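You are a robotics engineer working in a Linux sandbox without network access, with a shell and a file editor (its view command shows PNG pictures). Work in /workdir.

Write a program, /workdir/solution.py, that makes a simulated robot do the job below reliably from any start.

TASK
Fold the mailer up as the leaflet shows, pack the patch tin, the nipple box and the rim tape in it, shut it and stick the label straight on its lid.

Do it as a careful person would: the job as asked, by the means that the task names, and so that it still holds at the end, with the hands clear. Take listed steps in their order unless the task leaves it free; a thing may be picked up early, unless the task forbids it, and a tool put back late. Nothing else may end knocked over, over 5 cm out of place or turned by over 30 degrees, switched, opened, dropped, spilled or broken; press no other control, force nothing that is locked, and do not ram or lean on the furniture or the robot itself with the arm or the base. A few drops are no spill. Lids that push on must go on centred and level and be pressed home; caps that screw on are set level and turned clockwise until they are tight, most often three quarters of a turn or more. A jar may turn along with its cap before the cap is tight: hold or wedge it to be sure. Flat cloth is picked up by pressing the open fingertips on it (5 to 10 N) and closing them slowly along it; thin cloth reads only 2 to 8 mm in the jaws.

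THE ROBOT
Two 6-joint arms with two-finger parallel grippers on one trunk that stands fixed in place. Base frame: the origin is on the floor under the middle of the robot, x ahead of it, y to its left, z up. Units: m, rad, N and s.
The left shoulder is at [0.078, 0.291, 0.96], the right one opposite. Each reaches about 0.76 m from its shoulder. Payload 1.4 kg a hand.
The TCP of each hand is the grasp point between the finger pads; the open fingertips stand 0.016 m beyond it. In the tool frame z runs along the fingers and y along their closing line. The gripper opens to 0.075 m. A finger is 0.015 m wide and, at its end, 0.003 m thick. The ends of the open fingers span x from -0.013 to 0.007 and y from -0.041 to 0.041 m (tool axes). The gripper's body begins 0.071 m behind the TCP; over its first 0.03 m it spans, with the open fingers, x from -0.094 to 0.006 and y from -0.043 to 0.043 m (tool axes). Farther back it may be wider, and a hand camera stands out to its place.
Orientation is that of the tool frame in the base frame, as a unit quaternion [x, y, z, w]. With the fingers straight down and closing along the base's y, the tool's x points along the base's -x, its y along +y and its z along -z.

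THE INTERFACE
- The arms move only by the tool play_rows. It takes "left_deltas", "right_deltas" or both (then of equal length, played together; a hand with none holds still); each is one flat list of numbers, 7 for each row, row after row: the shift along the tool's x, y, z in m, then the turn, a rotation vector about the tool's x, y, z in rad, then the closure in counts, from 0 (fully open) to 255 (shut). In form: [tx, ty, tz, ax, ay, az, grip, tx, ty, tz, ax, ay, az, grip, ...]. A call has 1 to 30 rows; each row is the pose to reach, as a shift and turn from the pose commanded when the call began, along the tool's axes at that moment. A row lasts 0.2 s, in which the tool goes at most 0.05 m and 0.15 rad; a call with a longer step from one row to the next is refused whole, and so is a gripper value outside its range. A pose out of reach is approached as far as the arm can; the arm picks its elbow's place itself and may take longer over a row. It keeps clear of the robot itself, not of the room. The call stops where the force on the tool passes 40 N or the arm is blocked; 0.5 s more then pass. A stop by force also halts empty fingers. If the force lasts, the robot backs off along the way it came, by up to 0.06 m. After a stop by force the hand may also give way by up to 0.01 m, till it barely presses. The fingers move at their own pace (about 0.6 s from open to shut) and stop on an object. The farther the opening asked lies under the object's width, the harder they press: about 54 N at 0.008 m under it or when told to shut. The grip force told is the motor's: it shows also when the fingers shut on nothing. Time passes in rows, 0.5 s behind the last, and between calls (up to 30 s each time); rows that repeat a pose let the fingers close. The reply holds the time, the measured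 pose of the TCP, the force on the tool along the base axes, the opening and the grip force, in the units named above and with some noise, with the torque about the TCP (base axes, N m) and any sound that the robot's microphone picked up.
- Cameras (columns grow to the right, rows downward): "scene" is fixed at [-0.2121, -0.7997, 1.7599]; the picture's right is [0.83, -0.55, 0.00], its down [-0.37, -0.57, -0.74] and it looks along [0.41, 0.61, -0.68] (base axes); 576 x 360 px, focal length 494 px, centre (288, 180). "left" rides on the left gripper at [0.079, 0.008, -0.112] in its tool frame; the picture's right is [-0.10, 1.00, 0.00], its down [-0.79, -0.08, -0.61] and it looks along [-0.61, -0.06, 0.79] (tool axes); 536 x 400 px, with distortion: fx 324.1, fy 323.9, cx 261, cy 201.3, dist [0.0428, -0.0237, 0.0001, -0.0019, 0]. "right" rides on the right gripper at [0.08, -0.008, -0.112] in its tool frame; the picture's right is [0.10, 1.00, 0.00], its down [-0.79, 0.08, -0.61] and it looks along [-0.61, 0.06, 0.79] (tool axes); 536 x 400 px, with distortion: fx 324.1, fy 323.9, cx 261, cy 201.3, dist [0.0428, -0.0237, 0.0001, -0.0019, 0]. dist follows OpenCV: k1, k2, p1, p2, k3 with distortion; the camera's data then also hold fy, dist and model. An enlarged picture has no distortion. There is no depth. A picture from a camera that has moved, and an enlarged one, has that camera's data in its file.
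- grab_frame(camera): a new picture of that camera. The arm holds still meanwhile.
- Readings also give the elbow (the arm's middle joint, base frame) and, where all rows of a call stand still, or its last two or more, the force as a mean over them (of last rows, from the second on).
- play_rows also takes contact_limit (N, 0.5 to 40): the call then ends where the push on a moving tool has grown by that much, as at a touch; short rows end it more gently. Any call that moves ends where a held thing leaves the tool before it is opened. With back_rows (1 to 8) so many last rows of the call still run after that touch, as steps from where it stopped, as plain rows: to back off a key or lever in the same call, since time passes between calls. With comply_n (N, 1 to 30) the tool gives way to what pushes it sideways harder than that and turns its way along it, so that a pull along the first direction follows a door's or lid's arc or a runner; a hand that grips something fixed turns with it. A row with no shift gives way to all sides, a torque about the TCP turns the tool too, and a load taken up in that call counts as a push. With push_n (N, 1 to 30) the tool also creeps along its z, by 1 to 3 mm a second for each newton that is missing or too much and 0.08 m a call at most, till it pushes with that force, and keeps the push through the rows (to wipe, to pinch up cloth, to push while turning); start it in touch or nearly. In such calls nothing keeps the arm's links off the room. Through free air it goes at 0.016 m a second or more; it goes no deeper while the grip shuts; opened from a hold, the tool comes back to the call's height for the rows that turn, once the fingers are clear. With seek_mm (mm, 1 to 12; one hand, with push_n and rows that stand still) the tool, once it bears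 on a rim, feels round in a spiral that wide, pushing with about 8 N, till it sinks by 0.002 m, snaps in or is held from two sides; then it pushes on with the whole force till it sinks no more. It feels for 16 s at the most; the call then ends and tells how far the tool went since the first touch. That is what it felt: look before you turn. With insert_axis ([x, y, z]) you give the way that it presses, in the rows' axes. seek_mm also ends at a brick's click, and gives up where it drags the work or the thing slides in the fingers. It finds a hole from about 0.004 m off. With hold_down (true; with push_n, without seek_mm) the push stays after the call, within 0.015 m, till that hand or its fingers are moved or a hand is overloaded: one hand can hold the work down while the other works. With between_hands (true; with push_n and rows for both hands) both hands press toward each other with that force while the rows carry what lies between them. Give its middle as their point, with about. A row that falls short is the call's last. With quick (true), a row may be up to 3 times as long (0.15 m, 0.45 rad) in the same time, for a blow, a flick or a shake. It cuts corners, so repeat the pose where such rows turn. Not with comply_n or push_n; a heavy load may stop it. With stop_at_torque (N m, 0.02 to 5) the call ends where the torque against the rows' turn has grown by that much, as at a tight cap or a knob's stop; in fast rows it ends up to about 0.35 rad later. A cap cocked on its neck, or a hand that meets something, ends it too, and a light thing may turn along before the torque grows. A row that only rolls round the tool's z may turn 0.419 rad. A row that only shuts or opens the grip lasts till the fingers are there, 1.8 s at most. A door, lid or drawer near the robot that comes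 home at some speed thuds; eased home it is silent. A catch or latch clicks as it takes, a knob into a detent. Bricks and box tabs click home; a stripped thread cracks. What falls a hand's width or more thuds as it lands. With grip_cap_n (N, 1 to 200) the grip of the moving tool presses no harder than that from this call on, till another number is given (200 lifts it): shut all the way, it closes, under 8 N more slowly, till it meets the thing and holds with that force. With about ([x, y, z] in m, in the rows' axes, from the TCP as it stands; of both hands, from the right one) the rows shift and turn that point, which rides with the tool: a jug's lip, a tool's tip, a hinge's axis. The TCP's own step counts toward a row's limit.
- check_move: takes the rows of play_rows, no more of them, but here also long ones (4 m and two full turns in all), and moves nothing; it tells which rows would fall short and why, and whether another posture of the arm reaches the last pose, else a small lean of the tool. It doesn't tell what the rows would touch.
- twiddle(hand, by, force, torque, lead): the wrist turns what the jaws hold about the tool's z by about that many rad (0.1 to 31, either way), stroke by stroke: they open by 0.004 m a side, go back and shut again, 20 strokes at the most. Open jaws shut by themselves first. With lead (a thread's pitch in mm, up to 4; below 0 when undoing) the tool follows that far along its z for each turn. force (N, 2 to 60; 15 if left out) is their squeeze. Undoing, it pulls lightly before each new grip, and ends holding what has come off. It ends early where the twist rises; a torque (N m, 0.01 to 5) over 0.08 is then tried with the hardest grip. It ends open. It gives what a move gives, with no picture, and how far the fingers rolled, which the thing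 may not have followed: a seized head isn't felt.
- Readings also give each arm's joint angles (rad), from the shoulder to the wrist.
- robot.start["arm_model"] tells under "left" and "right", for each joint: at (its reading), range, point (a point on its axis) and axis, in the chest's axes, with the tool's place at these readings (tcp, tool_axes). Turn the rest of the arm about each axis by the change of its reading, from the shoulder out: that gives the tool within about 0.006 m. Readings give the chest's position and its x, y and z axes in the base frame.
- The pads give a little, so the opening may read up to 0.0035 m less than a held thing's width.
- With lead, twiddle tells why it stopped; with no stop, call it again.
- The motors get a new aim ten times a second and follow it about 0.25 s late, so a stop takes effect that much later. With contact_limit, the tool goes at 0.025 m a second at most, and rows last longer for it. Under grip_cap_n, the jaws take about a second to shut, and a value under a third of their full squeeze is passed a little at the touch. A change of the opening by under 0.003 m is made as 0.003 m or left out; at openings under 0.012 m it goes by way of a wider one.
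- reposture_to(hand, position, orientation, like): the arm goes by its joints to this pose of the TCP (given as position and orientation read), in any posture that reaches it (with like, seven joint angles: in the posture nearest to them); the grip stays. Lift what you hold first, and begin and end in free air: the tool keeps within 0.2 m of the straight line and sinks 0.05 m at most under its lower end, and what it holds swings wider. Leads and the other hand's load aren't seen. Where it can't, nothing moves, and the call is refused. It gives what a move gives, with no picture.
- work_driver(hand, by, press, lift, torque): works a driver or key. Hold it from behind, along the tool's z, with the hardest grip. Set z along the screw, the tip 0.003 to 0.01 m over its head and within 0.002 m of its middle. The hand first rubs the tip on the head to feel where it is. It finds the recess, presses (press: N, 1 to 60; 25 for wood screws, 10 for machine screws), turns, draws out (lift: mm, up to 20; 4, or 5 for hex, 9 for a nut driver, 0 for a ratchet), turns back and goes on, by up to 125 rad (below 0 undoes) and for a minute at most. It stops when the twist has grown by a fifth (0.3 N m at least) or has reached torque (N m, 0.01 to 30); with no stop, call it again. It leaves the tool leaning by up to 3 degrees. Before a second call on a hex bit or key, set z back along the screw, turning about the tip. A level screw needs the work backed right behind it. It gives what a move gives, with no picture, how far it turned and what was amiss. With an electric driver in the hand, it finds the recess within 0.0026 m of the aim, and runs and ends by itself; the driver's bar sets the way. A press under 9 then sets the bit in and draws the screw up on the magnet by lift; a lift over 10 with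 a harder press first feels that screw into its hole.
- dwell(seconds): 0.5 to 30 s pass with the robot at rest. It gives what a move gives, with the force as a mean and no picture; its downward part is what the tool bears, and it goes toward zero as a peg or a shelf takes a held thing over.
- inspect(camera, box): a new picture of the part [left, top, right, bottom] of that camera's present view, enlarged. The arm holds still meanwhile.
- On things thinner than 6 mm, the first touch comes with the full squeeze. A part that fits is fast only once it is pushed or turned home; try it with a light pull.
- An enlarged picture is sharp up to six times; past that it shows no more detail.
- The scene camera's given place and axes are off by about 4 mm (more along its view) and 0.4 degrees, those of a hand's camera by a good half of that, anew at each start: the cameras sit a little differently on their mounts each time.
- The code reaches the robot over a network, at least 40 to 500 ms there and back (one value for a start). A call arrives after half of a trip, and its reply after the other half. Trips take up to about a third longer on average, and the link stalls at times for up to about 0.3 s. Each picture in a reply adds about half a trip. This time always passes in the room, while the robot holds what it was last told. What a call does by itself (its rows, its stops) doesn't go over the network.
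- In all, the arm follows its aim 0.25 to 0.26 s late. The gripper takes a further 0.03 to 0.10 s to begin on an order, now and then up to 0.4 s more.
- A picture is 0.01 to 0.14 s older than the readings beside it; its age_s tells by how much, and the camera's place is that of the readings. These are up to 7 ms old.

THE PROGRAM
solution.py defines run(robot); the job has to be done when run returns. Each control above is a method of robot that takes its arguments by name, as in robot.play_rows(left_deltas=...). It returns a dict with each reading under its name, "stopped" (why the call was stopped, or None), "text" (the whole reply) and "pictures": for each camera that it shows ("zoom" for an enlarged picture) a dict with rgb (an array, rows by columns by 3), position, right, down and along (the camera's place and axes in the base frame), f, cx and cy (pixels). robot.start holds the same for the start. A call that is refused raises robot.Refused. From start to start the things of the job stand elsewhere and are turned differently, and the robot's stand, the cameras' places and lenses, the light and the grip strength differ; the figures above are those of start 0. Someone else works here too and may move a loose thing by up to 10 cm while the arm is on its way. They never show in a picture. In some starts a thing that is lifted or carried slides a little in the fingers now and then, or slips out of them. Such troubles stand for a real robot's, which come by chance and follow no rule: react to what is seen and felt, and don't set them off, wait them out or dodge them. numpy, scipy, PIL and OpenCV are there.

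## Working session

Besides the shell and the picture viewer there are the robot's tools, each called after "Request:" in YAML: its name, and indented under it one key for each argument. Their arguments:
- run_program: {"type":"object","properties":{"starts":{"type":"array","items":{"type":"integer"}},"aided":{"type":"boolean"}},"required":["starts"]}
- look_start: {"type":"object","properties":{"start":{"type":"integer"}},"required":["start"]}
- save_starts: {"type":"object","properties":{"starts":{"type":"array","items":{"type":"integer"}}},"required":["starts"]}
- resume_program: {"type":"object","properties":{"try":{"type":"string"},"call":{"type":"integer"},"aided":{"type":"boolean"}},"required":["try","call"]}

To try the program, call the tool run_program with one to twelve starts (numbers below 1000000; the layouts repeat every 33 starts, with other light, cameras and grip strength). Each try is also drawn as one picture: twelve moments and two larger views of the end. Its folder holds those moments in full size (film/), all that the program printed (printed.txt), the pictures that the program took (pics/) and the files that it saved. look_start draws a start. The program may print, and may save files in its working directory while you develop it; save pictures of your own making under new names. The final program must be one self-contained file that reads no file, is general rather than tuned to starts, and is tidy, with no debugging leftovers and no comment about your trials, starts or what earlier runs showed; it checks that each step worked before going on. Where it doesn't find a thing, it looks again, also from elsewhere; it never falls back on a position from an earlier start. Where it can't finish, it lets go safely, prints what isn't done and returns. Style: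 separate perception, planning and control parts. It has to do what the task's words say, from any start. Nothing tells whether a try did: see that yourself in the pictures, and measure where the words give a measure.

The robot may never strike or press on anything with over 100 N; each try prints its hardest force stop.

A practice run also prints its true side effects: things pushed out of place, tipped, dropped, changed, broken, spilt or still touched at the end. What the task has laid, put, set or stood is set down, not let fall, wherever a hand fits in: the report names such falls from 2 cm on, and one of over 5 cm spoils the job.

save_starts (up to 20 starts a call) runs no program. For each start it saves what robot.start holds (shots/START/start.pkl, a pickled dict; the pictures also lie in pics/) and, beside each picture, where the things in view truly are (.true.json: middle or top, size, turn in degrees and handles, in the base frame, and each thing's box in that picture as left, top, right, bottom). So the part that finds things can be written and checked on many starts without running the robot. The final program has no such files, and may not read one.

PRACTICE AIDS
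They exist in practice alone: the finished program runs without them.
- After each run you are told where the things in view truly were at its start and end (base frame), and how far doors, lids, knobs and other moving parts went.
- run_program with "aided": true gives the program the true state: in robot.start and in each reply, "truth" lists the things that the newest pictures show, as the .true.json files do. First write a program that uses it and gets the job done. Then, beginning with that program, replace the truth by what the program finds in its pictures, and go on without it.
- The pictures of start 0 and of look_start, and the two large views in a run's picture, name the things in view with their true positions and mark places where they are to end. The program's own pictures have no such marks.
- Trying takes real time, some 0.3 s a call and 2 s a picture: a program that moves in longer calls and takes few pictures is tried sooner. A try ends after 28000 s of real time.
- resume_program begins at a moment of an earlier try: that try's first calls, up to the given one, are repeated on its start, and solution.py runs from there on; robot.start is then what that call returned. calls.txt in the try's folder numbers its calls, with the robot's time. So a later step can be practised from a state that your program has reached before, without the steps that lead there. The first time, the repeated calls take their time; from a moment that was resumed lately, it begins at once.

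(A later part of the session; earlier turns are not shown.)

View /workdir/m102_slip200.png

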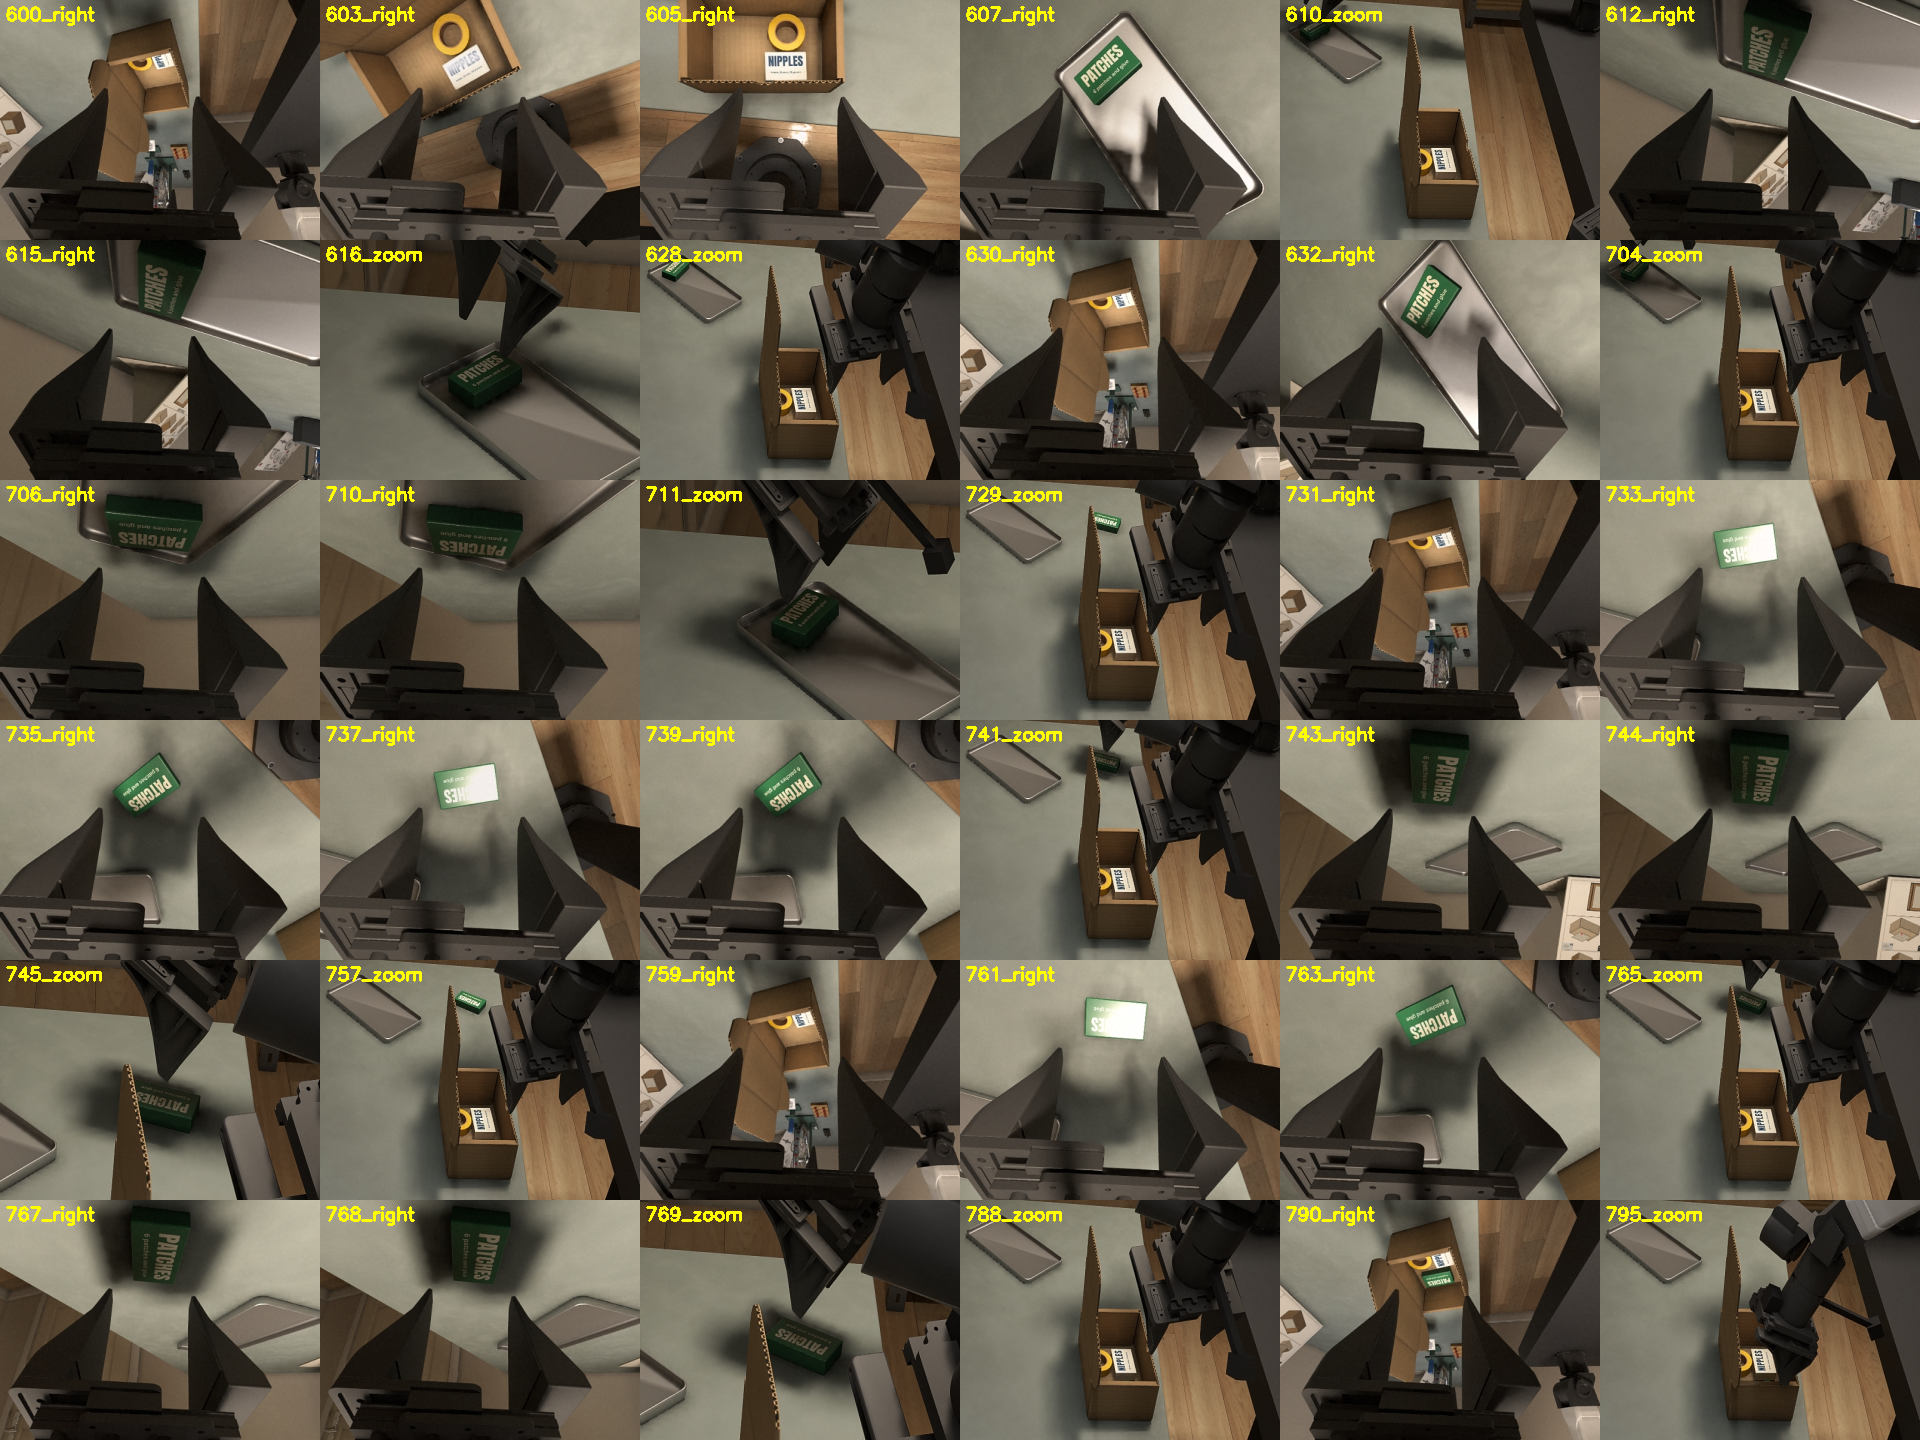

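View /workdir/m102_slip173.png

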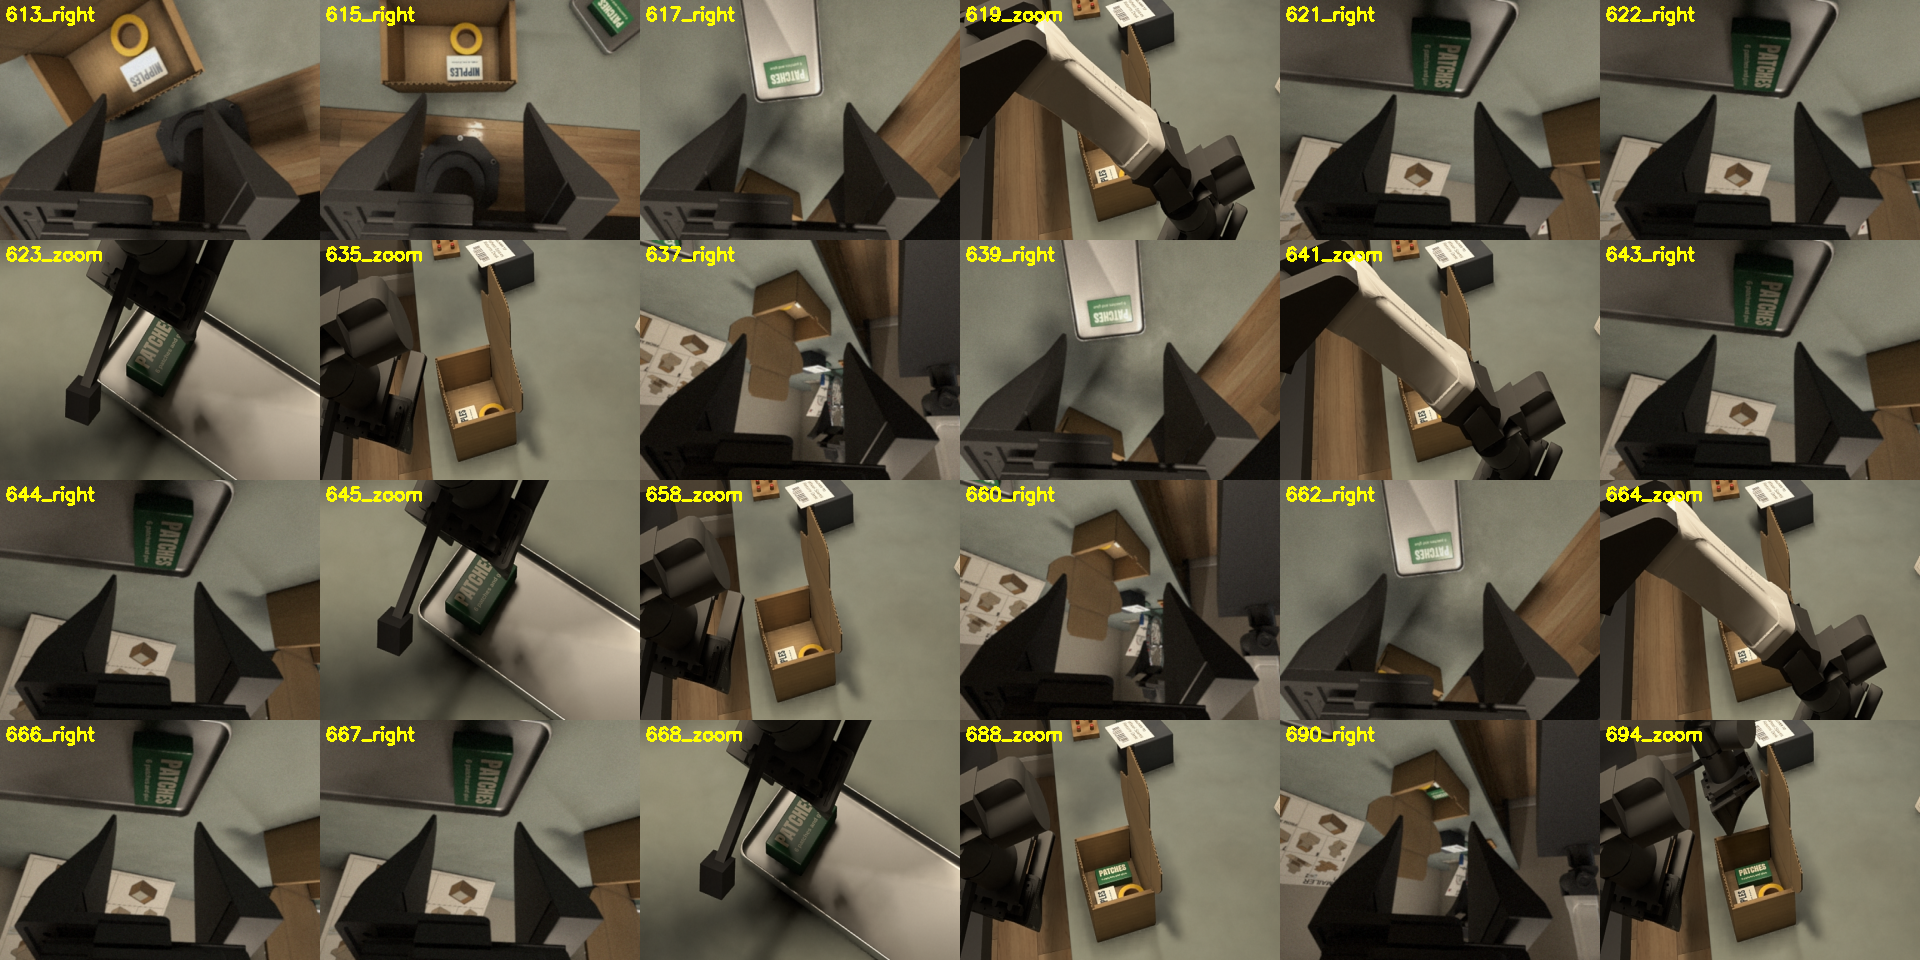

